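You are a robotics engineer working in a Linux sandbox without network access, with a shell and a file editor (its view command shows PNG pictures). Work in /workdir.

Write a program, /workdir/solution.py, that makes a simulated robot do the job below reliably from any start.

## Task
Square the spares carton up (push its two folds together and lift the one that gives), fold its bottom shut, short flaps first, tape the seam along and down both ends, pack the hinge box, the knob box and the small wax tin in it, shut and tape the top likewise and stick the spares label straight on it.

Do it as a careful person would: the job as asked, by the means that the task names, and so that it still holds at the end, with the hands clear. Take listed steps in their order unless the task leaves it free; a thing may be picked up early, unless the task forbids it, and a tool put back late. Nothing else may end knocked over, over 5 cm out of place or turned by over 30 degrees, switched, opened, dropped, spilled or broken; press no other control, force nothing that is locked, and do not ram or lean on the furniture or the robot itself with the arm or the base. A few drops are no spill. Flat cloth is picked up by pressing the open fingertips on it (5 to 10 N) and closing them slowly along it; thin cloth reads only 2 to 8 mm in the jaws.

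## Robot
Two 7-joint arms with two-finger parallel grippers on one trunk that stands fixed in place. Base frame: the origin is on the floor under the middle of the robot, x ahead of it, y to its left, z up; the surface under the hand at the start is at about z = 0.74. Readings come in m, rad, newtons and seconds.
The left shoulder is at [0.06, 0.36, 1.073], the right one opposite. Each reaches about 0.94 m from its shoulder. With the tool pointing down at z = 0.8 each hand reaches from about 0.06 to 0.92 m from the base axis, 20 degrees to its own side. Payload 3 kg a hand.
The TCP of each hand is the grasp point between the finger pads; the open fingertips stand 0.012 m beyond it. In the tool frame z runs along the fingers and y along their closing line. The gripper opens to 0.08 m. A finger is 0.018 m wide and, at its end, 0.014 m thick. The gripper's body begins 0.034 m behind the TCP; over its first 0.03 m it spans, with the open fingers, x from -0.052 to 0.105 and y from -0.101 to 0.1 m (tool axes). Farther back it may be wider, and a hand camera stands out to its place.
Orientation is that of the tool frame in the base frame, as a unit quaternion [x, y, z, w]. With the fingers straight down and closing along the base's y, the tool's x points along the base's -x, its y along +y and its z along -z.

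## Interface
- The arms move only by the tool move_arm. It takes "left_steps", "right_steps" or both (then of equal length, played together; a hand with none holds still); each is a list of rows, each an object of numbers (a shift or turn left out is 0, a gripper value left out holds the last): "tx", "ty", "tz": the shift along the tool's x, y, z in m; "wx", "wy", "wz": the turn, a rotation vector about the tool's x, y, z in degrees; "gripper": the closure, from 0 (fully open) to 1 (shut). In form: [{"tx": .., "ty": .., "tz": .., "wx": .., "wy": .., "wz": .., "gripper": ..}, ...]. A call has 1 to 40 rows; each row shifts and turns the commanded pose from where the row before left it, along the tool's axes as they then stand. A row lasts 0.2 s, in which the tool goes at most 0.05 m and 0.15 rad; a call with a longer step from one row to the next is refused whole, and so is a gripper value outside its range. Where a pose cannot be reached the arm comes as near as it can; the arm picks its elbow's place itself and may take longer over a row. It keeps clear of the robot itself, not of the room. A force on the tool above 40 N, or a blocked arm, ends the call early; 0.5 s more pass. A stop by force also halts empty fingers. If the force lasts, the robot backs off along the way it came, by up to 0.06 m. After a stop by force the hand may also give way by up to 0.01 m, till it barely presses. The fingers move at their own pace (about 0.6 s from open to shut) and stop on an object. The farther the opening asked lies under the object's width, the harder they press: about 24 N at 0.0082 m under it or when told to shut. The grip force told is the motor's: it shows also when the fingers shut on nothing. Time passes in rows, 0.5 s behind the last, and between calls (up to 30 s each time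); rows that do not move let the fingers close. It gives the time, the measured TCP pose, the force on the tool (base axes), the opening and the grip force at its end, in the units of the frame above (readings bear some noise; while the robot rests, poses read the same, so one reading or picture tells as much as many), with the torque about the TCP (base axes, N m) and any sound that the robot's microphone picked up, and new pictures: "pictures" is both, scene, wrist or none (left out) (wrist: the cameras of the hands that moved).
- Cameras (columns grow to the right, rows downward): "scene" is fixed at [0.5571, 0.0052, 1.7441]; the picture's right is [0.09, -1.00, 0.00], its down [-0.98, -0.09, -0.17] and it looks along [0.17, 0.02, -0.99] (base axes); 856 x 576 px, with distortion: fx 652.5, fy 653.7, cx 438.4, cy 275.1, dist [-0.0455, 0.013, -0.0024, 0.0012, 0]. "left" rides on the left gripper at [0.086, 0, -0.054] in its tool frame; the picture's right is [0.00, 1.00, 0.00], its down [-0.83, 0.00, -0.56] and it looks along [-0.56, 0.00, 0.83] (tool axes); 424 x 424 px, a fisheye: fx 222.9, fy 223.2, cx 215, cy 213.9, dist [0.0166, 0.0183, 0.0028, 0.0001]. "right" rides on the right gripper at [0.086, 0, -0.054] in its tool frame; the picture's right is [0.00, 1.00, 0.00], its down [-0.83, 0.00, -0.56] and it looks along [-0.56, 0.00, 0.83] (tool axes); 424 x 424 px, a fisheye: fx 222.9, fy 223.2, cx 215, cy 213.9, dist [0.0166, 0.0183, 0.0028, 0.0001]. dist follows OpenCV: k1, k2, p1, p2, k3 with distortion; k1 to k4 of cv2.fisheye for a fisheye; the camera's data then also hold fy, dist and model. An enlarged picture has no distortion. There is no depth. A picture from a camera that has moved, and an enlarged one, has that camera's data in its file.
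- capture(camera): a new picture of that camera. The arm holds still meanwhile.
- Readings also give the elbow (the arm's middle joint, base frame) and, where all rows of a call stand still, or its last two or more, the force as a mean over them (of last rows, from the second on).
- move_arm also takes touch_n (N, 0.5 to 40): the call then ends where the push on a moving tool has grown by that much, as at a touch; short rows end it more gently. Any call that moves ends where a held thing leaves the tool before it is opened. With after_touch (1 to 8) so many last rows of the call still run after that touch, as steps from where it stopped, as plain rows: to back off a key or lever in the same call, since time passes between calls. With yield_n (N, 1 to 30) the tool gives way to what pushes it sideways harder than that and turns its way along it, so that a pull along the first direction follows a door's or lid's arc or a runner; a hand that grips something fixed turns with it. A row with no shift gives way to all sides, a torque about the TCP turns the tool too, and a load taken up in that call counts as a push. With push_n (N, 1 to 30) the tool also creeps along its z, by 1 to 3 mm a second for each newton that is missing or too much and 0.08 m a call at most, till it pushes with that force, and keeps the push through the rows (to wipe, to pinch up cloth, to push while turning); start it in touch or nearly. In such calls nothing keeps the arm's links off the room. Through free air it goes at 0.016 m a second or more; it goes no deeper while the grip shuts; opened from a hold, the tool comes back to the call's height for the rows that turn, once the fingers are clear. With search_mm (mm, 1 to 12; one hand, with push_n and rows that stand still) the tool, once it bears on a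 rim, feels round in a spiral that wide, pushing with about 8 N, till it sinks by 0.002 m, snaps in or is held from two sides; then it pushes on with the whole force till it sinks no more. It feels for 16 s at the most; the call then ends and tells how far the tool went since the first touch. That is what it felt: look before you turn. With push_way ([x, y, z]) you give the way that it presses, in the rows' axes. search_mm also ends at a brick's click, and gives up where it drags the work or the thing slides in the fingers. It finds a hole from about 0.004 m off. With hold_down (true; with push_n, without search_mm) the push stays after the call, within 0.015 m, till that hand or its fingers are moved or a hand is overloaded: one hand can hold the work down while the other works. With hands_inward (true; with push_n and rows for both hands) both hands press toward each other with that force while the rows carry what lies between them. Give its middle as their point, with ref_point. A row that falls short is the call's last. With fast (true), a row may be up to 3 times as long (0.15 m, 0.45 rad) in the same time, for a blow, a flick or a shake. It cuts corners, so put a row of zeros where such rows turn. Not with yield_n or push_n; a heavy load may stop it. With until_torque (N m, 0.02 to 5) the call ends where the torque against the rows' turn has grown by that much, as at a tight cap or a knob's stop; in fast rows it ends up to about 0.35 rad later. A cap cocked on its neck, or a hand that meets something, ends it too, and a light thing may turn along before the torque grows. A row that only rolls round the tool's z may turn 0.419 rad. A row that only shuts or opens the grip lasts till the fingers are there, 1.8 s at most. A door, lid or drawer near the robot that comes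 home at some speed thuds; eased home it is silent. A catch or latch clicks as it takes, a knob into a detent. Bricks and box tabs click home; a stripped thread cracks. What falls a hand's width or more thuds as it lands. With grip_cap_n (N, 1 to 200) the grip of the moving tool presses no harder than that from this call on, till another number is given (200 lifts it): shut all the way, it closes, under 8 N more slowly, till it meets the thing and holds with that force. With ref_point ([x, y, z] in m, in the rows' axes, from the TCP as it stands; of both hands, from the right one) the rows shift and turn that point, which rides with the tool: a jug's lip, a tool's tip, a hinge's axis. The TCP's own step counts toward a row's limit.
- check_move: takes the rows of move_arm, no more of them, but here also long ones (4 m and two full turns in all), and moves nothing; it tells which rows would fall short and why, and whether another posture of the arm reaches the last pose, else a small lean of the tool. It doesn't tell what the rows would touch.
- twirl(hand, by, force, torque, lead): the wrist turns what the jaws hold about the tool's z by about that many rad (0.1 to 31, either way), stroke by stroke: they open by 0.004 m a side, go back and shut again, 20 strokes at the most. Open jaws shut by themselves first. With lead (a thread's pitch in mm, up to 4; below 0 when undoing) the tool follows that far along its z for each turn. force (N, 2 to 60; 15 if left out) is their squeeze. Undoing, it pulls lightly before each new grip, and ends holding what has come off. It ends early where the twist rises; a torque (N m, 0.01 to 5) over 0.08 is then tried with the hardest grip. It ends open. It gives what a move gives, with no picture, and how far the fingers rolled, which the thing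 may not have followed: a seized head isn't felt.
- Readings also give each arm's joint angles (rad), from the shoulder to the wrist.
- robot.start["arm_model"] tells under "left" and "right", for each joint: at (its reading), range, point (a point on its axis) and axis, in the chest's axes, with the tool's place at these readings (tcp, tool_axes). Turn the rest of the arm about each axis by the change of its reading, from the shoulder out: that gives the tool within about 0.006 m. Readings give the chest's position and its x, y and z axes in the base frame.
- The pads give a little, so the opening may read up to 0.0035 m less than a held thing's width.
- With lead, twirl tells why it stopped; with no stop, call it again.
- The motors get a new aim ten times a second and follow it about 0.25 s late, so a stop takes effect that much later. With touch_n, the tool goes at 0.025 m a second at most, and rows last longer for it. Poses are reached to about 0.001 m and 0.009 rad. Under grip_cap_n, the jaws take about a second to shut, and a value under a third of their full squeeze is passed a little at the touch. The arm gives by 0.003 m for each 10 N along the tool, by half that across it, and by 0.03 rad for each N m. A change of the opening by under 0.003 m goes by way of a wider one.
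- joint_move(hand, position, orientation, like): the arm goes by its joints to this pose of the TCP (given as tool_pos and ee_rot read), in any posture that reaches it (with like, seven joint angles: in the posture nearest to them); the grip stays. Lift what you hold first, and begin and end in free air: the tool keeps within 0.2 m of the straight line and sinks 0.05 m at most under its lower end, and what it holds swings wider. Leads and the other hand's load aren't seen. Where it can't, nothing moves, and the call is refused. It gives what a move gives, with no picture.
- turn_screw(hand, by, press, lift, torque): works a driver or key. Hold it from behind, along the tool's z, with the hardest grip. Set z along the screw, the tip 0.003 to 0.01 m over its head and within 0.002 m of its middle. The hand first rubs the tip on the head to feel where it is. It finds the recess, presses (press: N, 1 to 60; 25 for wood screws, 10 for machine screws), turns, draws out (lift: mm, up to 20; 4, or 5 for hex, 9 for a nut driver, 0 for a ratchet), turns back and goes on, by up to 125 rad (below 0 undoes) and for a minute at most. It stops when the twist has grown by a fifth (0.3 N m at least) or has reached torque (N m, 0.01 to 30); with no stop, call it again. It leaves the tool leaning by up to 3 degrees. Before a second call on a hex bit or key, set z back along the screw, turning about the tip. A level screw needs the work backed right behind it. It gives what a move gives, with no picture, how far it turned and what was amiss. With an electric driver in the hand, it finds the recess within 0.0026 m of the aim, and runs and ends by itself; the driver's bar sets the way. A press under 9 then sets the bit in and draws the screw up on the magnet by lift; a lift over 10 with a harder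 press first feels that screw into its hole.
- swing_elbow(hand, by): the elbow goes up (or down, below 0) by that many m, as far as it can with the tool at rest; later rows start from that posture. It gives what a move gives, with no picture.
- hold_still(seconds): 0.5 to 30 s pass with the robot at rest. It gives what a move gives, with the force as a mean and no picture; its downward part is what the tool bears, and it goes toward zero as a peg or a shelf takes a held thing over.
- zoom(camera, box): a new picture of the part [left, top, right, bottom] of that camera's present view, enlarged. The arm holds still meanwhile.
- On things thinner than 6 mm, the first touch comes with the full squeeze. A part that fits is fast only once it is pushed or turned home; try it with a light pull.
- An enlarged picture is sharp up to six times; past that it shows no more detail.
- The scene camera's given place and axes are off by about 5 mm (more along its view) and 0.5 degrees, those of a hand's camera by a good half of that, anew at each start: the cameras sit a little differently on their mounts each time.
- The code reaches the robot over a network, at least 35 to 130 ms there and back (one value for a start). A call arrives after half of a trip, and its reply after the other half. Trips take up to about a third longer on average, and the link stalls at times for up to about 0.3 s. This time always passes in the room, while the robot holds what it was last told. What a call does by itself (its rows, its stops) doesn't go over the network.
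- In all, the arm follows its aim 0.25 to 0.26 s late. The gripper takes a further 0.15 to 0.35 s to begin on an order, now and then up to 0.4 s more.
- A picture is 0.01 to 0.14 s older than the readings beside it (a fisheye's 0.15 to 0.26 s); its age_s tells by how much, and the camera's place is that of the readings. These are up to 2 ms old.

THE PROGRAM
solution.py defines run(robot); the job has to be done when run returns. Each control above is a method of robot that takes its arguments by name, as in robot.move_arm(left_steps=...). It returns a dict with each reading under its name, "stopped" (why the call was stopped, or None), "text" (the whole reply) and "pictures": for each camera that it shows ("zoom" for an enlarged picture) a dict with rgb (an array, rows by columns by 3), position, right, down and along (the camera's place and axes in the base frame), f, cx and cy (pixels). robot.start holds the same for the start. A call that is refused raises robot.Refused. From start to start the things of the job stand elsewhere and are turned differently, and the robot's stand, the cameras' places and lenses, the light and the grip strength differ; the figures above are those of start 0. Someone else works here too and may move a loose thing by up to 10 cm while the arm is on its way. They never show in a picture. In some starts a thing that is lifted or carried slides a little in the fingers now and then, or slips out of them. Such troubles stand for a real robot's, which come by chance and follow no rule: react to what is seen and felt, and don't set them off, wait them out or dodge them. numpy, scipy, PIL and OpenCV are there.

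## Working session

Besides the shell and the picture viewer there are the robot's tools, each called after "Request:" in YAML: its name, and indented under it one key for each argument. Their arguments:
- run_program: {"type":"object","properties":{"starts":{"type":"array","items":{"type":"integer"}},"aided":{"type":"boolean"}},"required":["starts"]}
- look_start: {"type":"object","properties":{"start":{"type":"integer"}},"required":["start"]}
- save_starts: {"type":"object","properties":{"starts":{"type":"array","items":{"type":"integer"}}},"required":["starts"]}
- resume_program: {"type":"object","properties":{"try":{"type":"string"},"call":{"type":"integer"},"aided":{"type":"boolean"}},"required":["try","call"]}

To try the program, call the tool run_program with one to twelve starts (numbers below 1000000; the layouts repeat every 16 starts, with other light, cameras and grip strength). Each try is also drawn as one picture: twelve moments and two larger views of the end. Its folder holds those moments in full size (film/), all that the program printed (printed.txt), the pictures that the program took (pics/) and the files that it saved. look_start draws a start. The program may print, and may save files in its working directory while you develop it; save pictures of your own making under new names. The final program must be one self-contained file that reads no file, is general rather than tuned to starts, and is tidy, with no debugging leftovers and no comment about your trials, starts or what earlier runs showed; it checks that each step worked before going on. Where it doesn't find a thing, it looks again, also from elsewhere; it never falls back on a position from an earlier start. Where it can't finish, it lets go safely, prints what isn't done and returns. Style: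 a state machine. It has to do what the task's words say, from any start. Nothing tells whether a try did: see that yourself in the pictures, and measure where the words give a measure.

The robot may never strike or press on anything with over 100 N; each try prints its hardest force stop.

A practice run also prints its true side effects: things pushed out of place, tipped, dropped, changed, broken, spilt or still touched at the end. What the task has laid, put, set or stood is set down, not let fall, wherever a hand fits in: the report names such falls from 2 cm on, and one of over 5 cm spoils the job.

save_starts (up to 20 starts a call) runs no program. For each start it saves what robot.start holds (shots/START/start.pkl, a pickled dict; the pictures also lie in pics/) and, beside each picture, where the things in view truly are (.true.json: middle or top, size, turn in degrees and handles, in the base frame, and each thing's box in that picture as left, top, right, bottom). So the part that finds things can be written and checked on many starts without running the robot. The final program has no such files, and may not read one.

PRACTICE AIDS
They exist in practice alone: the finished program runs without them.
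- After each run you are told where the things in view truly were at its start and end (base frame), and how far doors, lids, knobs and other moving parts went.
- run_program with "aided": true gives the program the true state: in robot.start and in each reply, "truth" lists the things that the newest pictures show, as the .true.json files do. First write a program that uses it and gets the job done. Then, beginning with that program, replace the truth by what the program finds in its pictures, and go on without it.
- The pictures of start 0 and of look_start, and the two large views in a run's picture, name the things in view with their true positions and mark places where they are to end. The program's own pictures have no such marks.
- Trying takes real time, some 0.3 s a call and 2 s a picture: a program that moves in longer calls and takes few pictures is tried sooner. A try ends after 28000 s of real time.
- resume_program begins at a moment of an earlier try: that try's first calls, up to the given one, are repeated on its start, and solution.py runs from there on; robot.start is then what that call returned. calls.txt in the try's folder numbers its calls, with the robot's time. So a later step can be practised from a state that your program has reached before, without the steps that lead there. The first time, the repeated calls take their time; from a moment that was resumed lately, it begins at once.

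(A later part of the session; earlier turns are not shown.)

View /workdir/runs/063_start325/film.png

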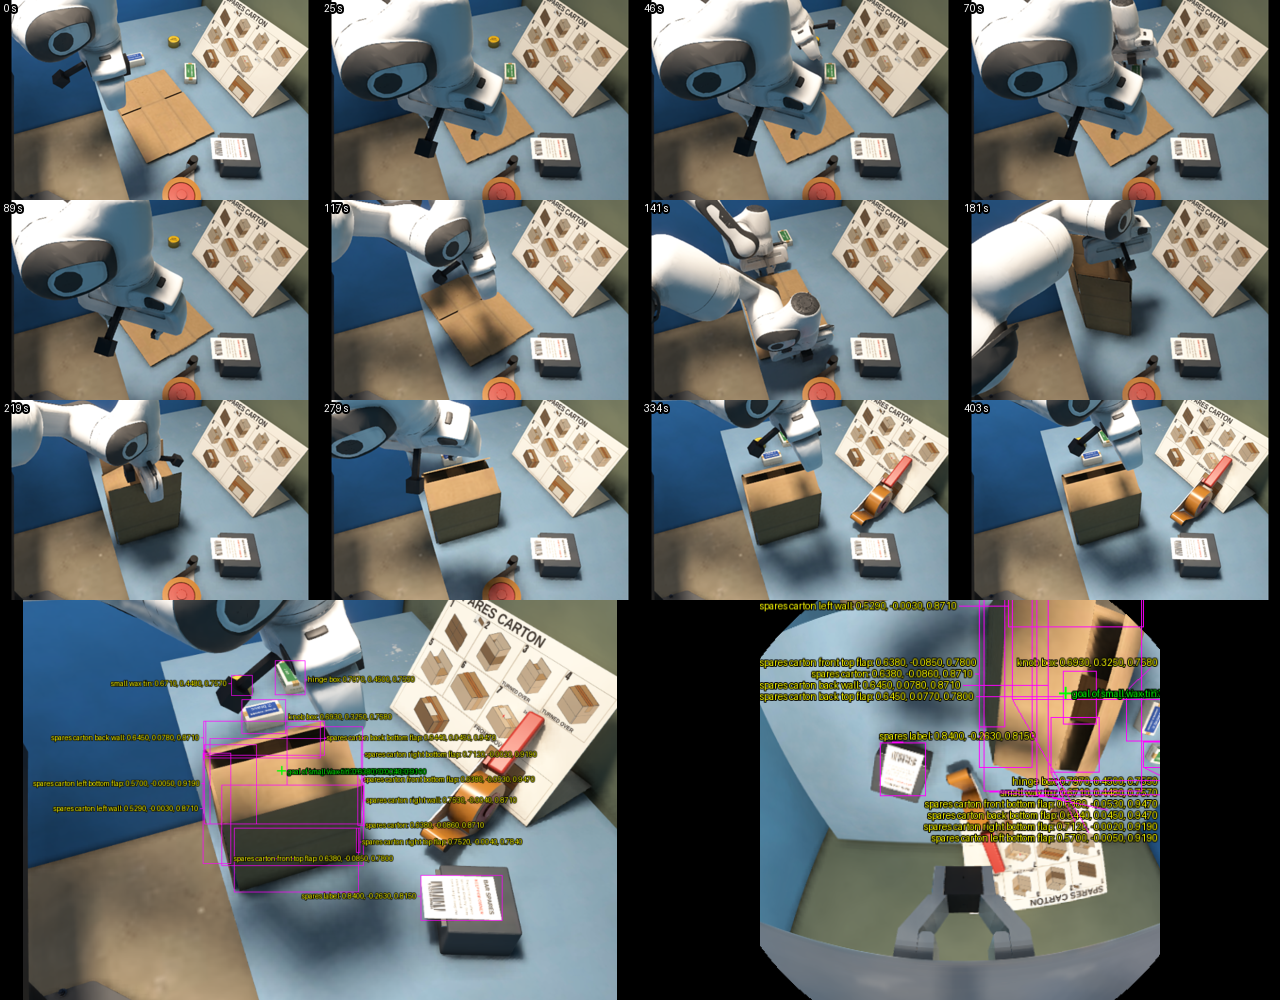

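View /workdir/runs/063_start330/film.png

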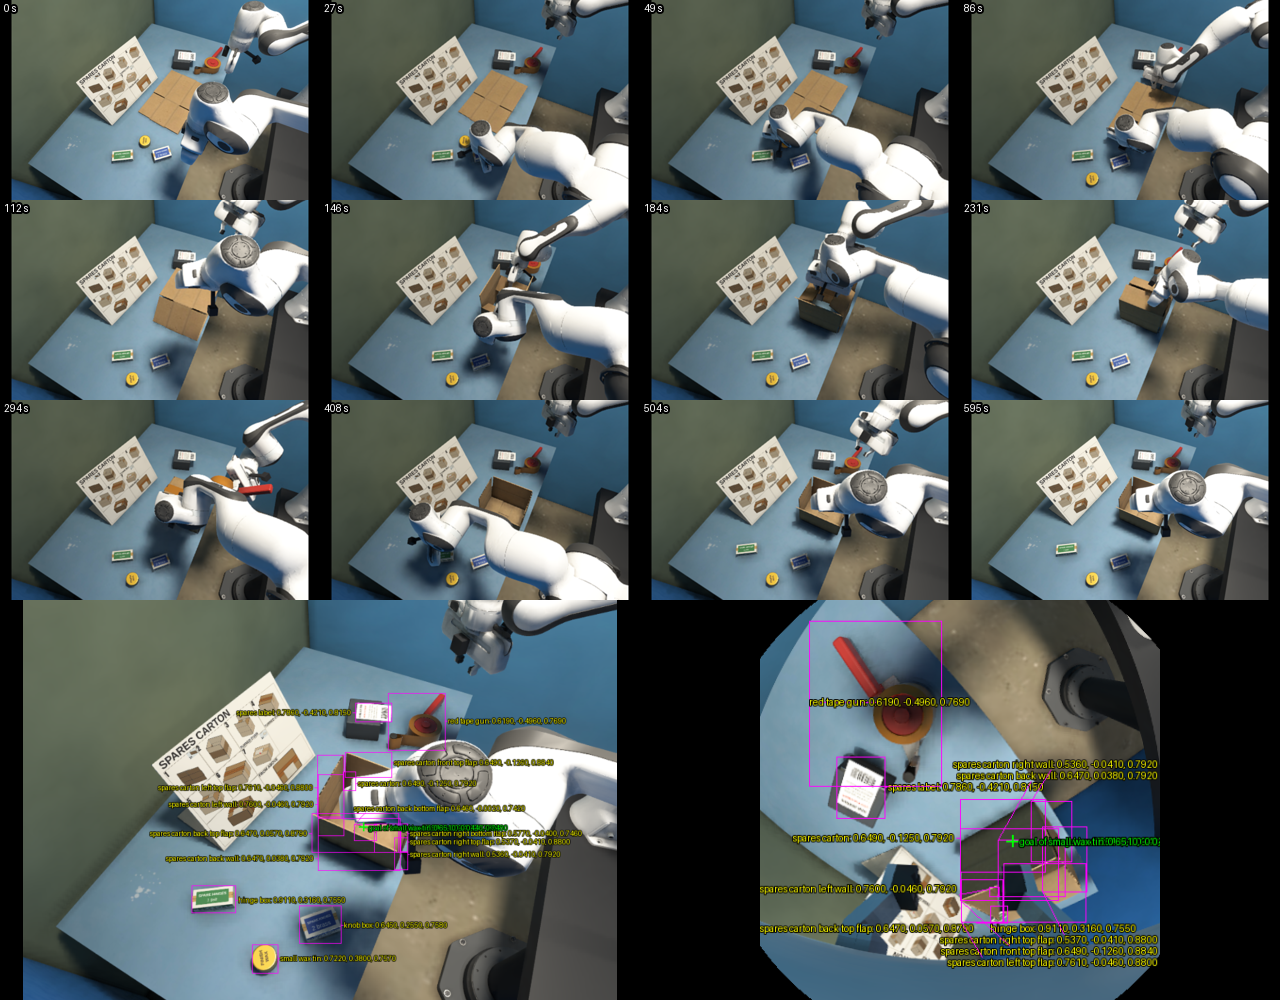

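```bash
cd /workdir; cat src/p3.py | sed -n 1,470p
```

```text
# ------------------------------------------------------------------------------- hand poses for the work

STATION_X = 0.64
TRAVEL_Z = 1.07
GUN_WEIGHT = 4.1
GUN_ROLLER = np.array([0.141, -0.05, 0.029])
ROLLER_RADIUS = 0.012
TAPE_END = 0.047
HANDLE = 0.022
GUN_GRASP = pose([-0.036, -0.016, 0.029], down(0))
GUN_HANDLE = block((-0.136, -0.036), (-0.027, -0.005), (0.012, 0.04))


def aloft(hand_pose, height=TRAVEL_Z):
    """The same pose, raised to a height from which the hand can travel."""
    return raised(hand_pose, max(height - hand_pose[2, 3], 0))


def on_folds(flat, middle, left_rise, right_rise, squeeze, left_lean, right_lean):
    """Both hands, with their fingers' edges on the folds of a carton whose two lower walls rise in a V."""
    crease = np.array([0, middle, 0.004])
    left = crease + 2 * HALF_LENGTH * np.array([0, cos(left_rise), sin(left_rise)])
    right = crease + 2 * HALF_WIDTH * np.array([0, -cos(right_rise), sin(right_rise)])
    inward = squeeze * unit(right - left)
    return on_fold(flat, 1, left + inward, left_lean), on_fold(flat, -1, right - inward, right_lean)


def on_fold(flat, side, point, lean):
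    """One hand, leaning outward, with its fingers' edge at a point of a fold."""
    return flat @ touching(point, rot(X, -side * lean) @ down(90 * side), across=FINGER_HALF_WIDTH)


def on_short_flap(carton, side, shear, fold, radius, off=0.0):
    """The open hand, leaning outward, with its inner finger on the outside of a short flap."""
    along = -np.array([cos(shear), sin(shear), 0])
    out = side * np.cross(along, Z)
    point = (-side * HALF_LENGTH * X + carton.short_hinge * Z + 0.01 * side * along
             + radius * (cos(fold) * Z - sin(fold) * out) + (BOARD + off) * (cos(fold) * out + sin(fold) * Z))
    rotation = axes(-cos(35) * Z - sin(35) * out, along)
    inner_finger = -np.sign(rotation[:, 1] @ out) * (OPEN / 2 + FINGER_THICKNESS)
    return carton.frame @ touching(point, rotation, along=inner_finger)


def on_long_flap(carton, side, fold, radius, lean, off=0.0, inside=False):
    """The half open hand, leaning outward, with both fingers on one face of a long flap."""
    out = side * Y
    normal = (-1 if inside else 1) * (cos(fold) * out + sin(fold) * Z)
    point = (HALF_WIDTH * out + carton.long_hinge * Z + radius * (cos(fold) * Z - sin(fold) * out)
             + (off if inside else off + BOARD) * normal)
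    rotation = axes(-cos(lean) * Z - sin(lean) * out, out)
    return carton.frame @ touching(point, rotation, across=-FINGER_HALF_WIDTH * np.sign(rotation[:, 0] @ normal))


def on_front_edge(carton, fold, radius):
    """The fingers' ends on the front flap's free edge: pushed there, the carton does not slide away."""
    point = np.array([0, -HALF_WIDTH, carton.long_hinge]) + rot(X, -fold) @ [0, -0.002, radius]
    return carton.frame @ touching(point, axes(sin(32) * Y - cos(32) * Z, -Y))


def on_front_corner(carton, fold, width):
    """One finger on the front flap; as the flap shuts, the other comes to lie against the wall under it."""
    hinge = np.array([0, -HALF_WIDTH - BOARD / 2, carton.long_hinge])
    point = hinge + rot(X, -fold) @ [0, -BOARD / 2, width * cos(42) - BOARD]
    return carton.frame @ touching(point, rot(X, 42) @ down(0), along=width / 2)


def sagged(droop, slid, aside=0.0, swung=0.0):
    """The grasp of a gun that has drooped about the fingers' closing line and slid along the fingers."""
    return GUN_GRASP @ np.linalg.inv(pose([0, aside, slid], rot(Y, droop) @ rot(Z, swung)))


def with_gun(carton, grasp, x, height, slope, y):
    """The hand that holds the gun's roller at a point over the seam, the gun sloping down away from the robot."""
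    forward, up = cos(slope) * X - sin(slope) * Z, sin(slope) * X + cos(slope) * Z
    rotation = np.column_stack([forward, up, np.cross(forward, up)])
    return carton.frame @ pose([x, y, carton.top + height] - rotation @ GUN_ROLLER, rotation) @ grasp


def on_long_walls(carton, height, roll, slope, gap):
    """Both open hands, pointing at each other, with their fingers' ends on the two long walls."""
    reach = HALF_WIDTH + BOARD + gap + FINGER_HALF_WIDTH * abs(sin(slope))
    height += FINGER_HALF_WIDTH * (1 - cos(slope))
    return tuple(carton.frame @ touching([0, side * reach, height],
                                         rot(Y, roll) @ rot(X, side * slope) @ axes(-side * Y, Z)) for side in (1, -1))


def in_carton(carton, x, height, roll):
    """The hand, which only just fits, inside the carton; a roll swings its fingers toward the near end."""
    return carton.frame @ pose([x - 0.068 * sin(roll), -0.025, height], rot(Y, roll) @ down(-90))


def pinching(frame, x, height, pitch, width=0.0):
    """The hand that slopes down along a frame's x, with the inner edge of its lower fingertip at a point."""
    rotation = axes(cos(pitch) * X - sin(pitch) * Z, -Y)
    return frame @ touching([x, 0, height], rotation, along=-np.sign(rotation[2, 1]) * width / 2)


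# -------------------------------------------------------------------------------------------- the job

class Job:
    """The state machine. Each state does one step, checks it and returns the state that follows.

    Opening:  survey, clear_space, place_flat, square_up, stand_up
    Shutting: turn_crosswise, fold_short_flaps, turn_lengthwise, spread_back_flap, fold_front_flap, fold_back_flap
    Taping:   hold_shut, fetch_gun, tape_far_end, tape_seam, tape_near_end, check_tape, check_ends
    Packing:  turn_over, spread_back_flap, pack, make_room, then shutting and taping again
    Label:    fetch_label, stick_label, press_label
    Setbacks: take_stock, return_gun, find_unpacked
    """

    MOST_TRIES = 7
    MOST_VISITS = 25

    def __init__(self, robot):
        self.arms = Arms(robot)
        self.visits, self.setbacks = Counter(), Counter()
        self.mounts = {hand: np.zeros(6) for hand in SIDE}
        self.places = {}
        self.held = {}
        self.carton = None
        self.prospect = None
        self.gun_grasp = GUN_GRASP
        self.gun_home = None
        self.station_y = None
        self.unpacked = list(ITEMS)
        self.undone = ["square the carton up", "fold the bottom shut", "tape the bottom", "pack the carton",
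                       "fold the top shut", "tape the top", "stick the label on"]

    def run(self):
        state = self.survey
        while state:
            state = self.step(state)
        print(f"Not done: {', '.join(self.undone)}." if self.undone else "The carton is packed, shut and labelled.")

    def step(self, state):
        """Runs a state and returns the next one. A setback leads to take_stock, unless it keeps coming back."""
        stage = state.__name__, len(self.undone)
        self.visits[stage] += 1
        try:
            return state() if self.visits[stage] <= self.MOST_VISITS else None
        except Exception as setback:  # Whatever went wrong, the hands have to let go safely.
            print(f"{state.__name__}: {setback}")
            self.setbacks[stage] += 1
            self.let_go()
            return self.take_stock if self.setbacks[stage] < self.MOST_TRIES else None

    def tick_off(self, step):
        if step in self.undone:
            self.undone.remove(step)

    def is_done(self, step):
        return step not in self.undone

    @property
    def face(self):
        """Which face of the carton is uppermost."""
        return "top" if self.carton.posture == "upright" else "bottom"

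    def let_go(self):
        """Takes both hands up out of the work and sets down what they hold; a hand that steadies the carton is last."""
        for hand in ("right", "left"):
            try:
                thing, _ = self.held.get(hand, (None, None))
                if thing and self.arms.width(hand) < 0.015:
                    self.note_loss(hand, thing)
                elif thing is GUN:
                    self.put_gun_back()
                elif not thing and 0.001 < self.arms.width(hand) < 0.01:
                    self.arms.grip(hand, 0.03)
                self.arms.move(**{hand: self.arms.drawn_in(hand, aloft(self.arms.at(hand)))}, step=0.02)
                if hand in self.held:
                    self.set_down(hand, self.places[thing])
            except (Setback, self.arms.robot.Refused) as setback:
                print(f"while letting go: {setback}")

    def note_loss(self, hand, thing):
        """A gun that has slipped out has to go back to its place; an item that fell into the carton stays there."""
        self.forget(hand)
        if thing is GUN and self.gun_home is None:
            self.gun_home = self.places[GUN]
        if thing in self.unpacked and self.carton and self.carton.is_under(self.arms.at(hand)[:3, 3]):
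            self.unpacked.remove(thing)

    def both(self, pairs, **options):
        """Moves the two hands together through (left, right) pairs of poses."""
        left, right = zip(*pairs)
        return self.arms.move(left, right, **options)

    # Looking.

    def views(self, width=None, **ways):
        """Takes hands to places and a picture from each."""
        self.arms.move(**ways, width=width)
        self.arms.rest(*ways, pictures="wrist")
        pictures = self.arms.reply["pictures"]
        return [View(hand, pictures[hand], self.mounts[hand], self.arms.width(hand)) for hand in ways]

    def table_views(self):
        """Ever new views of the whole table."""
        for x, y, yaw in ((0.72, 0.26, 0), (0.78, 0.42, 25), (0.78, 0.13, 0)):
            yield self.views(**{hand: [aloft(self.arms.at(hand)), gaze([x, y * side, TABLE], yaw * side, 12, 0.47)]
                                for hand, side in SIDE.items()})

    def locate(self, thing, views, least=0.45):
        """Looks for a thing in some views, first where it was, and notes its place. Returns whether it was seen."""
        place, score = thing.fit(views, self.places[thing]) if thing in self.places else (None, 0)
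        if score < 0.65:
            place, score = best([thing.search(views), (place, score)])
        if thing in ITEMS and not self.carton and FLAT in self.places and FLAT.gap(self.places[FLAT], place) == 0:
            place, score = thing.fit(views, [*place[:3], TABLE + FLAT.size[2]])
        if score > least:
            self.places[thing] = place
        return score > least

    def find(self, things):
        """Searches the table for things, from more places if need be. Returns the first views."""
        first = None
        for views, least in zip(self.table_views(), (0.57, 0.55, 0.45)):
            first = first or views
            things = [thing for thing in things if not self.locate(thing, views, least)]
            if not things:
                return first
        raise Setback(f"the {things[0].name} is not to be seen")

    def close_in(self, hand, thing, look_from, width):
        """Looks at a thing from close by till it is seen to lie where the hand is aimed."""
        for _ in range(4):
            expected = self.places[thing]
            spot = look_from(expected)
            way = [aloft(spot, min(self.arms.at(hand)[2, 3], TRAVEL_Z)), spot]
            if not self.locate(thing, self.views(**{hand: way}, width=width), 0.38):
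                break
            if np.linalg.norm(self.places[thing][:2] - expected[:2]) < 0.012:
                return self.places[thing]
        raise Setback(f"the {thing.name} is not where it was")

    def inspect(self):
        """Looks at the opened carton with both cameras and sees whether it is as in prospect or still as it was."""
        guesses = [guess for guess in (self.prospect, self.carton) if guess]
        middle = [guesses[0].x, guesses[0].y, TABLE + 0.7 * guesses[0].long_hinge]
        for swing in (60, 35):
            views = self.views(**{hand: [aloft(self.arms.at(hand)), gaze(middle, -swing * side, 27, 0.42)]
                                  for hand, side in SIDE.items()})
            for hand in SIDE:
                self.arms.lift_elbow(hand)
            carton, score = best(guess.fit(views) for guess in guesses)
            for guess, x, y in product(guesses, (0, -0.06, 0.06), (0, -0.06, 0.06)):
                if score < 0.65:
                    carton, score = best([(carton, score), replace(guess, x=guess.x + x, y=guess.y + y).fit(views)])
            moved = (replace(guess, x=carton.x, y=carton.y, yaw=carton.yaw) for guess in guesses)
            carton, score = best([(carton, score), *(guess.fit(views) for guess in moved)])
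            # Shut and bottom up, it has the outline of an open one that is upright: the tape tells them apart.
            if carton.posture == "inverted" and self.is_done("tape the bottom") and carton.taped(views) < 0.5:
                carton, score = Carton("upright", carton.x, carton.y, carton.yaw).fit(views)
            if score > 0.5:
                self.carton, self.prospect = carton, None
                return views
        raise Setback("the carton is not as it should be")

    def look_inside(self):
        """Looks down into the open carton. Returns how far along the seam each item that is seen there lies."""
        frame, seen = self.carton.frame, {}
        views = self.views(left=in_carton(self.carton, 0, 0.21, 0))
        for item in ITEMS:
            place, score = best(item.fit(views, [*spot[:2], self.carton.yaw + 90, spot[2]])
                                for spot in carry(frame, block(np.linspace(-0.084, 0.084, 13), [-0.025], [2 * BOARD])))
            if score > 0.6 and self.carton.is_under([*place[:2], 0]):
                seen[item] = carry(np.linalg.inv(frame), [*place[:2], 0])[0]
        self.unpacked = [item for item in self.unpacked if item not in seen]
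        return seen

    # Handling loose things.

    def grasp_for(self, hand, item, place, most_lean=35):
        """The most upright grasp of an item that the arm reaches, or None."""
        centre = carry(standing(*place), [0, 0, item.size[2] - 0.004])
        away = heading(centre - self.arms.shoulder(hand))
        yaws = away + np.arange(0, 360, 30) if item is TIN else place[2] + np.array([0, 180])
        others = [other for other in self.unpacked if other is not item]
        for lean in range(0, most_lean + 1, 5):
            options = []
            for yaw in yaws:
                pitch, roll = lean * np.clip(2 * cos(away - yaw), -1, 1), min(lean, 12) * sin(away - yaw)
                grasp = pose(centre + 0.0001 * lean * Z, rot(Z, yaw) @ rot(Y, -pitch) @ rot(X, roll) @ down(0))
                if pitch <= 20 and self.arms.reaches(hand, grasp, 0.005):
                    fingers = carry(grasp, [[0, -0.045, 0], [0, 0.045, 0]])
                    room = min([0.025] + [other.gap(self.places[other], fingers).min() for other in others])
                    options.append((room - 0.00002 * abs(wrap(yaw - away + 60 * SIDE[hand])), grasp))
            if options:
                return max(options, key=lambda option: option[0])[1]
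        return None

    def pick_up(self, hand, thing, grasp_at, width):
        """Grasps a thing that is `width` wide and lifts it a little; `grasp_at` gives the grasp for its place."""
        def grasp_or_stop(place):
            if (grasp := grasp_at(place)) is None:
                raise Setback(f"the {thing.name} is out of reach")
            return grasp

        place = self.close_in(hand, thing, lambda place: backed(grasp_or_stop(place), 0.12), OPEN)
        grasp = grasp_or_stop(place)
        self.arms.move(**{hand: backed(grasp, 0.05)}, step=0.025, width=width + 0.022)
        if self.arms.move(**{hand: grasp}, step=0.01, touch_n=8):
            raise Setback(f"the fingers came down on something by the {thing.name}")
        if abs(self.arms.grip(hand, 0) - width) > 0.005:
            self.arms.grip(hand, OPEN)
            raise Setback(f"the fingers missed the {thing.name}")
        self.held[hand] = thing, np.linalg.inv(standing(*place)) @ self.arms.at(hand)
        self.arms.load[hand] = GUN_WEIGHT if thing is GUN else 1.3
        self.arms.move(**{hand: raised(grasp, 0.06)}, step=0.012)
        if self.arms.width(hand) < width - 0.006:
            raise Setback(f"the {thing.name} slipped out")

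    def forget(self, hand):
        self.held.pop(hand, None)
        self.arms.load[hand] = 0.0

    def release(self, hand):
        """Opens the fingers just enough to leave what they hold."""
        self.forget(hand)
        self.arms.grip(hand, self.arms.width(hand) + 0.016)

    def set_down(self, hand, place):
        """Lowers what the hand holds till it stands at a place, and leaves it there."""
        thing, grasp = self.held[hand]
        target = standing(*place) @ grasp
        self.arms.move(**{hand: [aloft(target, self.arms.at(hand)[2, 3]), raised(target, 0.025)]}, step=0.03, turn=0.1)
        self.arms.feel(hand, raised(target, -0.006), 1.5 + self.arms.load[hand] * 0.6)
        self.release(hand)
        self.places[thing] = place
        self.arms.move(**{hand: backed(self.arms.at(hand), 0.09)}, step=0.025)

    def room_at(self, item, place):
        """How far an item at a place, with fingers at its sides, would be from the other things."""
        rim = np.concatenate([item.rim(place), item.rim(place, -item.size[0], 0.04)])
        others = [(other, self.places[other]) for other in (*self.unpacked, FLAT) if other is not item]
        return min(other.gap(where, rim).min() for other, where in others)

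    def is_parked(self, item, place):
        """Whether an item is out of the way of the work and can be picked from straight above."""
        return (item.rim(place)[:, 1].min() > self.station_y + 0.24
                and FLAT.gap(self.places[FLAT], item.rim(place)).min() > 0.025
                and self.grasp_for("left", item, place, 5) is not None)

    def parking_place(self, item):
        """The roomiest place to the left of the work for the item that the left hand holds."""
        now, shoulder = self.places[item], self.arms.shoulder("left")
        options = []
        for x, y, turn in product(np.arange(0.57, 0.83, 0.025), np.arange(0.28, 0.46, 0.025), (0, 40, -40)):
            y += self.station_y
            swing = heading([x, y] - shoulder[:2]) - heading(now[:2] - shoulder[:2])
            place = np.array([x, y, now[2] + swing + turn, TABLE])
            xs, ys, _ = item.rim(place).T
            if xs.min() > 0.53 and self.station_y + 0.25 < ys.min() and ys.max() < self.station_y + 0.49:
                cost = 0.02 * np.linalg.norm(place[:2] - now[:2]) + 0.00005 * abs(turn)
                options.append((cost - min(self.room_at(item, place), 0.045), place))
        for _, place in sorted(options, key=lambda option: option[0]):
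            if (self.arms.reaches("left", standing(*place) @ self.held["left"][1], 0.01) and self.is_parked(item, place)
                    and self.grasp_for("left", item, place + [0.01, 0, 0, 0], 0) is not None):
                return place
        raise Setback(f"there is no room for the {item.name}")

    def pull_nearer(self, item):
        """Slides an item that is too far off to be grasped toward the robot, with the fingertips on its lid."""
        hand = min(SIDE, key=lambda hand: np.linalg.norm(self.places[item][:2] - self.arms.shoulder(hand)[:2]))

        def contact(place):
            away = heading(place[:2] - self.arms.shoulder(hand)[:2])
            for lean, forward in (*product((30, 37, 45), (0.006, -0.002)), (45, -0.01), (45, -0.016)):
                spot = standing(*place[:2], away, place[3]) @ touching(
                    [forward, 0, item.size[2]], rot(Y, -lean) @ down(180), across=-FINGER_HALF_WIDTH)
                if self.arms.reaches(hand, spot):
                    return spot
            raise Setback(f"the {item.name} is out of reach")

        def merit(shift):
            graspable = self.grasp_for(hand, item, place + 0.8 * shift, 30) is not None
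            return graspable, min(self.room_at(item, place + shift), 0.01) - 0.05 * np.linalg.norm(shift)

        place = self.close_in(hand, item, lambda place: backed(contact(place), 0.12), OPEN)
        back = heading(self.arms.shoulder(hand)[:2] - place[:2])
        shift = max((length * np.array([cos(back + swerve), sin(back + swerve), 0, 0])
                     for length in (0.03, 0.045, 0.06, 0.08) for swerve in (0, 30, -30, 55, -55)), key=merit)
        spot = contact(place)
        self.arms.move(**{hand: raised(spot, 0.015)}, step=0.025, width=0)
        self.arms.move(**{hand: spot}, step=0.008)
        self.arms.push(hand, -Z, 12)
        self.arms.move(**{hand: shifted(self.arms.aim[hand], [*shift[:2], 0])}, step=0.008)
        self.arms.move(**{hand: backed(raised(self.arms.aim[hand], 0.02), 0.06)}, step=0.02)
        self.places[item] = place + shift
        if not self.locate(item, self.views(**{hand: backed(spot, 0.13)}, width=OPEN)):
            raise Setback(f"the {item.name} is not where it was")
        if np.linalg.norm((self.places[item] - place)[:2]) < 0.006:
            raise Setback(f"the {item.name} will not slide")

    # The states.

    def survey(self):
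        """Finds everything, learns from the flat carton how the cameras sit and chooses where to work."""
        views = self.find([FLAT, GUN, LABEL, *ITEMS])
        x, y = self.places[FLAT][:2]
        for reach, yaw, tilt in ((0.17, 70, -8), (0, -60, 27)):
            views += self.views(**{hand: gaze([x, y + reach * side, TABLE + 0.04], yaw * side, tilt, 0.42)
                                   for hand, side in SIDE.items()})
        numbers, score = fit(views, FLAT.colour, FLAT.model, [*self.places[FLAT], *np.zeros(12)],
                             [0.02, 0.02, 5, 0.0001] + ([0.002] * 3 + [0.004] * 3) * 2, (6, 4, 3, 3), aligning=True)
        if score < 0.55:
            raise Setback("the views of the flat carton do not agree")
        self.places[FLAT] = numbers[:4]
        for hand, mount in zip(SIDE, numbers[4:].reshape(2, 6)):
            self.mounts[hand][:] = mount
        roller = carry(standing(*self.places[GUN]), [[0.141, -0.05, 0], [0.037, 0.008, 0]])[:, 1] + [0.013, 0.054]
        feeder = carry(standing(*self.places[LABEL]), block((-0.06, 0.06), (-0.03, 0.085), [0]))[:, 1]
        self.station_y = max(roller.max() + 0.27, feeder.max() + 0.24, -0.05)
        return self.clear_space

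    def clear_space(self):
        """Brings the things to be packed to the left of the work and within easy reach, the nearest first."""
        waiting = [item for item in ITEMS if not self.is_parked(item, self.places[item])]
        if not waiting:
            return self.place_flat
        item = min(waiting, key=lambda item: self.places[item][0])
        farther = self.places[item] + [0.006, 0, 0, 0]
        hand = next((hand for hand in SIDE if self.grasp_for(hand, item, farther) is not None), None)
        self.stand_by(*SIDE)
        if hand is None:
            self.pull_nearer(item)
            return self.clear_space
        self.pick_up(hand, item, lambda place: self.grasp_for(hand, item, place), item.size[1])
        if hand == "left":
            self.set_down(hand, self.parking_place(item))
        else:
            x, y, _ = carry(standing(*self.places[FLAT]), [0, -0.03, 0])
            self.set_down(hand, np.array([x, y, self.places[item][2], TABLE + FLAT.size[2]]))
        return self.clear_space

    def stand_by(self, *hands):
        """Takes hands up and out of the way."""
        self.arms.move(**{hand: [aloft(self.arms.at(hand), TABLE + 0.2),
                                 pose([0.55, self.station_y + 0.33 * SIDE[hand], 1.1], down(-50 * SIDE[hand]))]
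                          for hand in hands})
        for hand in hands:
            self.arms.lift_elbow(hand)

    def look_at_flat(self):
        """Finds the flat carton afresh and returns its place."""
        x, y = self.places[FLAT][:2]
        views = self.views(**{hand: [aloft(self.arms.at(hand), TABLE + 0.2),
                                     gaze([x, y + 0.12 * side, TABLE], 0, 8, 0.34)]
                              for hand, side in SIDE.items()})
        for hand in SIDE:
            self.arms.lift_elbow(hand)
        if not self.locate(FLAT, views):
            self.find([FLAT])
        return self.places[FLAT]

    def place_flat(self):
        """Slides the flat carton to the station, square to the robot."""
        target = np.array([STATION_X + 0.005, self.station_y, 0, TABLE])

        def hands(place, height):
            return [standing(*place) @ touching([0, 0.135 * side, top + height], down(60 * side))
                    for side, top in ((1, 0.009), (-1, 0.0125))]

        for _ in range(3):
            place = self.look_at_flat()
            if np.linalg.norm(place[:2] - target[:2]) < 0.012 and abs(place[2]) < 4:
                return self.square_up
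            self.both([hands(place, 0.03)], width=0.04)
            self.both([hands(place, -0.003)], step=0.008)
```

```bash
cd /workdir; sed -n '/def hold_shut/,/def check_ends/p' src/p3.py; sed -n '/    def pack/,/def fetch_label/p' src/p3.py; sed -n '/def take_stock/,$p' src/p3.py
```

```text
    def hold_shut(self):
        """Comes down astride the seam with the left hand, closing its fingers as the flaps sink."""
        carton, radius = self.carton, 0.066

        def astride(height):
            return carton.frame @ touching([-0.035, 0, carton.top + height], rot(Y, -20) @ down(0), FINGER_HALF_WIDTH)

        def width(fold):
            return 2 * (HALF_WIDTH - radius * sin(fold) + BOARD * cos(fold))

        self.arms.lift_elbow("left", inward=0.25)
        self.arms.move(left=[astride(0.11), astride(0.067)], width=width(40))
        for fold in (44, 54, 66, 80):
            self.arms.move(left=astride(radius * cos(fold)), step=0.005, width=width(fold))
        self.hold_down(astride(0))
        self.tick_off(f"fold the {self.face} shut")
        return self.fetch_gun

    def hold_down(self, spot):
        """Leaves the left hand bearing on the shut flaps."""
        self.arms.move(left=raised(spot, -0.004), step=0.008)
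        self.arms.push("left", -Z, 17, hold_down=True)
        if abs(self.arms.at("left")[2, 3] - spot[2, 3]) > 0.006:
            raise Setback("the flaps are not shut under the fingers")

    def gun(self, x, height, slope, twist=0.0, y=0.0):
        """The right hand's pose for the roller at a point from the middle of the seam, then twisted to bear on it."""
        return with_gun(self.carton, self.gun_grasp, x, height, slope, y) @ pose([0, 0, 0], rot(Z, twist))

    def weakness(self):
        """From 0 to 1: how much the right hand has to make up for a grip that the gun levers open."""
        return np.interp(self.arms.reply["right_grip_force"], (24, 30), (1, 0))

    def roller_place(self):
        """Where the roller is, from the middle of the seam."""
        gun = np.linalg.inv(self.carton.frame) @ self.arms.at("right") @ np.linalg.inv(self.gun_grasp)
        return carry(gun, GUN_ROLLER) - self.carton.top * Z

    def see_gun_in_hand(self, views):
        """Notes how the head-heavy gun has settled between the fingers. Returns whether it is fit for work so."""
        def handle(numbers):
            return [carry(self.arms.at("right") @ np.linalg.inv(sagged(*numbers)), GUN_HANDLE)]

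        if self.arms.width("right") < HANDLE - 0.006:
            raise Setback("the gun has slipped out")
        numbers, score = fit(views, GUN.colour, handle, np.zeros(4), [8, 0.003, 0.003, 2], (24, 16, 10, 6, 4, 3))
        if score < 0.28 or abs(numbers[0]) > 7:
            return False
        self.gun_grasp = sagged(*numbers[:2])
        return True

    def meet(self, normal, distance, newtons):
        """Puts the roller against the carton's face that lies at a distance along its normal. Returns its place."""
        self.arms.push("right", -self.carton.frame[:3, :3] @ normal, newtons, seconds=4)
        if abs(self.roller_place() @ normal - distance - ROLLER_RADIUS) > 0.022:
            raise Setback("the roller does not meet the carton")
        return self.roller_place()

    def roll(self, *way, step=0.006, turn=0.13):
        """Takes the roller through some (x, height, slope, twist) and listens whether the tape stays whole."""
        self.arms.move(right=[self.gun(*spot) for spot in way], step=step, turn=turn)
        if "snap" in self.arms.sounds:
            raise Setback("the tape tore")

    def check_tape_ran(self):
        """Tape that comes off the roll is heard to rip."""
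        if "rip" not in self.arms.sounds:
            raise Setback("the tape did not run")
        self.arms.sounds = ""

    def gun_way(self):
        """The way from over the gun's place to beside the carton's far end."""
        return [pose([0.6, self.places[GUN][1] + 0.06, 1.03], down(0)), self.gun(0.145, 0.06, 45, y=-0.2)]

    def put_gun_back(self):
        """Takes the gun off the carton and lays it where it was; at the near end, the left hand has to make way."""
        arms = self.arms
        if arms.at("right")[2, 2] > -0.5:
            x, y, height = self.roller_place()
            over_place, aside = self.gun_way()
            clear = shifted(arms.at("right"), [0.03 * np.sign(x) * (height < -0.005), 0, 0])
            arms.move(right=[clear, raised(clear, max((0.08 if x < 0.05 else 0.045) - height, 0))], step=0.012)
            if x < 0.05:
                arms.move(left=[raised(arms.at("left"), 0.065), shifted(arms.at("left"), [0, 0.04, 0.11])])
                aside = self.gun(max(x, -0.04), 0.08, 45, y=min(y, -0.16))
            arms.move(right=[aside, over_place], step=0.03, turn=0.1)
        self.set_down("right", self.places[GUN])

    def return_gun(self):
        """Lays a gun that has slipped back where it belongs.

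        A shallow grasp keeps the hand above the label feeder. Each new try is farther along the handle.
        """
        grasp = shifted(GUN_GRASP, [-0.03 * (self.setbacks["return_gun", len(self.undone)] % 4), 0, 0.014])
        self.stand_by(*SIDE)
        self.pick_up("right", GUN, lambda place: standing(*place) @ grasp, HANDLE)
        self.set_down("right", self.gun_home)
        self.gun_home = None
        return self.take_stock

    def fetch_gun(self):
        """Takes up the tape gun and brings its roller behind the carton's far wall; one that sags is taken anew."""
        self.gun_grasp = GUN_GRASP
        self.pick_up("right", GUN, lambda place: standing(*place) @ GUN_GRASP, HANDLE)
        ready = self.gun(0.145, 0.04, 80)
        self.arms.move(right=[aloft(self.arms.at("right"), 0.97), *self.gun_way(), ready], step=0.03, turn=0.1)
        if not self.see_gun_in_hand(self.views(right=ready)):
            self.put_gun_back()
            return self.fetch_gun
        self.arms.move(right=self.gun(0.14, -TAPE_END, 80), step=0.02)
        return self.tape_far_end

    def tape_far_end(self):
        """Rolls the tape up the far wall and sets the roller down on the top, past the edge that would catch it."""
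        x = self.meet(X, HALF_LENGTH + BOARD, 3)[0] - 0.009
        twist = 6 * self.weakness()
        self.arms.move(right=[self.gun(x, -TAPE_END, 80, twist), self.gun(x, 0.008 - TAPE_END, 80, 1.15 * twist)],
                       step=0.004, turn=0.02)
        self.arms.sounds = ""
        self.roll((x, -0.003, 80, 1.8 * twist), (x, 0.012, 80), (x, 0.022, 80), (x - 0.009, 0.022, 80), turn=0.04)
        self.check_tape_ran()
        self.gun_grasp = shifted(self.gun_grasp, (ROLLER_RADIUS - self.meet(Z, 0, 4)[2]) * X)
        self.roll((0.095, 0.008, 80), (0.062, 0.008, 83))
        return self.tape_seam

    def tape_seam(self):
        """Moves the left hand out of the gun's way, to beside the seam, and rolls on to past the near edge."""
        carton, arms = self.carton, self.arms

        def beside_seam(height):
            return carton.frame @ touching([0, 0.06, carton.top + height], rot(X, -42) @ down(-90), FINGER_HALF_WIDTH)

        self.prospect = replace(carton, front=90, back=90, ends=(90, 90))
        lifted = shifted(arms.aim["left"], [-0.01, 0, 0.055])
        arms.move(left=[lifted, pose(lifted[:3, 3] + [-0.02, 0.04, 0], down(-45)),
                        shifted(beside_seam(0.05), [-0.04, 0.03, 0]), beside_seam(0.02)])
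        self.hold_down(beside_seam(0))
        self.roll((-0.02, 0.005, 60), (-0.095, 0.003, 42), step=0.012)
        self.check_tape_ran()
        return self.tape_near_end

    def tape_near_end(self):
        """Goes wide of the near edge, rolls the tape down the wall and tips the gun till its blade cuts."""
        self.roll((-0.14, 0.001, 22), (-0.14, -0.009, 22), step=0.005)
        x = self.meet(-X, HALF_LENGTH + BOARD, 4)[0] + 0.003
        self.roll((x, -0.015, 22), (x, -TAPE_END, 22), step=0.005)
        self.check_tape_ran()
        for slope in (40, 50, 56, 62, 70):
            self.arms.move(right=self.gun(x - 0.00045 * max(slope - 50, 0), -TAPE_END, slope), step=0.008)
            if "snap" in self.arms.sounds:
                return self.check_tape
        raise Setback("the tape was not cut")

    def check_tape(self):
        """Puts the gun back and looks whether the tape holds the flaps shut all along the seam."""
        self.put_gun_back()
        views = self.inspect()
        if self.carton.taped(views) < 0.95:
            raise Setback("the tape does not cover the seam")
        self.carton = replace(self.carton, front=90, back=90)
        return self.check_ends

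    def check_ends(self):
    def pack(self):
        """Puts the next item in: the hinge box toward the near end, the knob box in the middle and the tin on that."""
        item, carton, arms = self.unpacked[0], self.carton, self.arms
        x, roll, lowest = (0, 24, 0.049) if item is HINGES else (0.003, 0, 0.039)
        self.stand_by("right")
        self.pick_up("left", item, lambda place: self.grasp_for("left", item, place, 10), item.size[1])
        over = [in_carton(carton, x, height, roll) for height in (0.26, 0.2)]
        arms.move(left=[aloft(arms.at("left"), TABLE + 0.26), *over], step=0.03)
        arms.feel("left", in_carton(carton, x, lowest, roll), 4)
        if arms.at("left")[2, 3] > TABLE + 0.092:
            raise Setback(f"the {item.name} does not go in")
        self.release("left")
        self.unpacked.remove(item)
        self.leave_carton()
        return self.make_room

    def leave_carton(self):
        """Draws the hand out. A carton that comes up with it is levered off by a finger on what lies inside."""
        arms, deep = self.arms, self.arms.at("left")
        arms.move(left=raised(deep, 0.025), step=0.02)
        if arms.force("left")[2] < -1.5:
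            arms.move(left=[deep, in_carton(self.carton, 0, 0.046, 0)], step=0.008, turn=0.06)
        arms.move(left=in_carton(self.carton, 0, 0.21, 0), step=0.02)

    def make_room(self):
        """Pushes the hinge box to the carton's near end, so that the middle is free for what is still to come."""
        for _ in range(4):
            seen = self.look_inside()
            if self.unpacked[:1] != [KNOBS] or seen.get(HINGES, 0) < -0.07:
                break
            self.shove()
        self.inspect()
        if self.unpacked:
            return self.pack
        self.tick_off("pack the carton")
        return self.turn_crosswise

    def shove(self):
        """Lowers the shut fingers into the middle of the carton and opens them, which pushes a box to the near end.

        Where they come down on the box itself, they drag it that way by its lid, which makes room for the next try.
        """
        arms = self.arms

        def swung(share, height):
            return in_carton(self.carton, -0.005 * share, height, 5 * share)

        arms.move(left=swung(-1, 0.07), step=0.02, width=0)
        if arms.feel("left", swung(-1, 0.04), 3):
            arms.push("left", -Z, 5)
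            arms.move(left=swung(1, arms.aim["left"][2, 3] - TABLE), step=0.004, turn=0.04)
        else:
            arms.move(left=swung(0, 0.039), step=0.008)
            arms.grip("left", OPEN)
            arms.grip("left", 0.05)
        self.leave_carton()

    def fetch_label(self):
    def take_stock(self):
        """After a setback: finds the loose things again, sees how far the carton has got and goes on from there."""
        if self.station_y is None:
            return self.survey
        self.find([GUN])
        if self.gun_home is not None:
            return self.return_gun
        if self.carton:
            self.inspect()
        elif not self.sees_tube():
            self.find([FLAT, *ITEMS])
            return self.clear_space
        carton = self.carton
        if carton.posture == "lying":
            return self.stand_up
        self.tick_off("square the carton up")
        if self.is_done("tape the top"):
            if LABEL in self.places:
                return self.fetch_label
            return self.stick_label if self.arms.width("right") < 0.002 else self.press_label
        if self.is_done(f"tape the {self.face}"):
            return self.turn_over
        if self.face == "top" and not self.is_done("pack the carton"):
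            return self.find_unpacked if carton.back < -15 else self.spread_back_flap
        if carton.front > 34:
            return self.hold_shut if carton.back > 34 else self.fold_back_flap
        if carton.front > 12:
            return self.fold_front_flap
        return self.turn_lengthwise if min(carton.ends) > 40 else self.turn_crosswise

    def find_unpacked(self):
        """Sees which items are in the carton and where on the table the others are."""
        self.look_inside()
        self.find(self.unpacked)
        return self.make_room


def run(robot):
    Job(robot).run()
```

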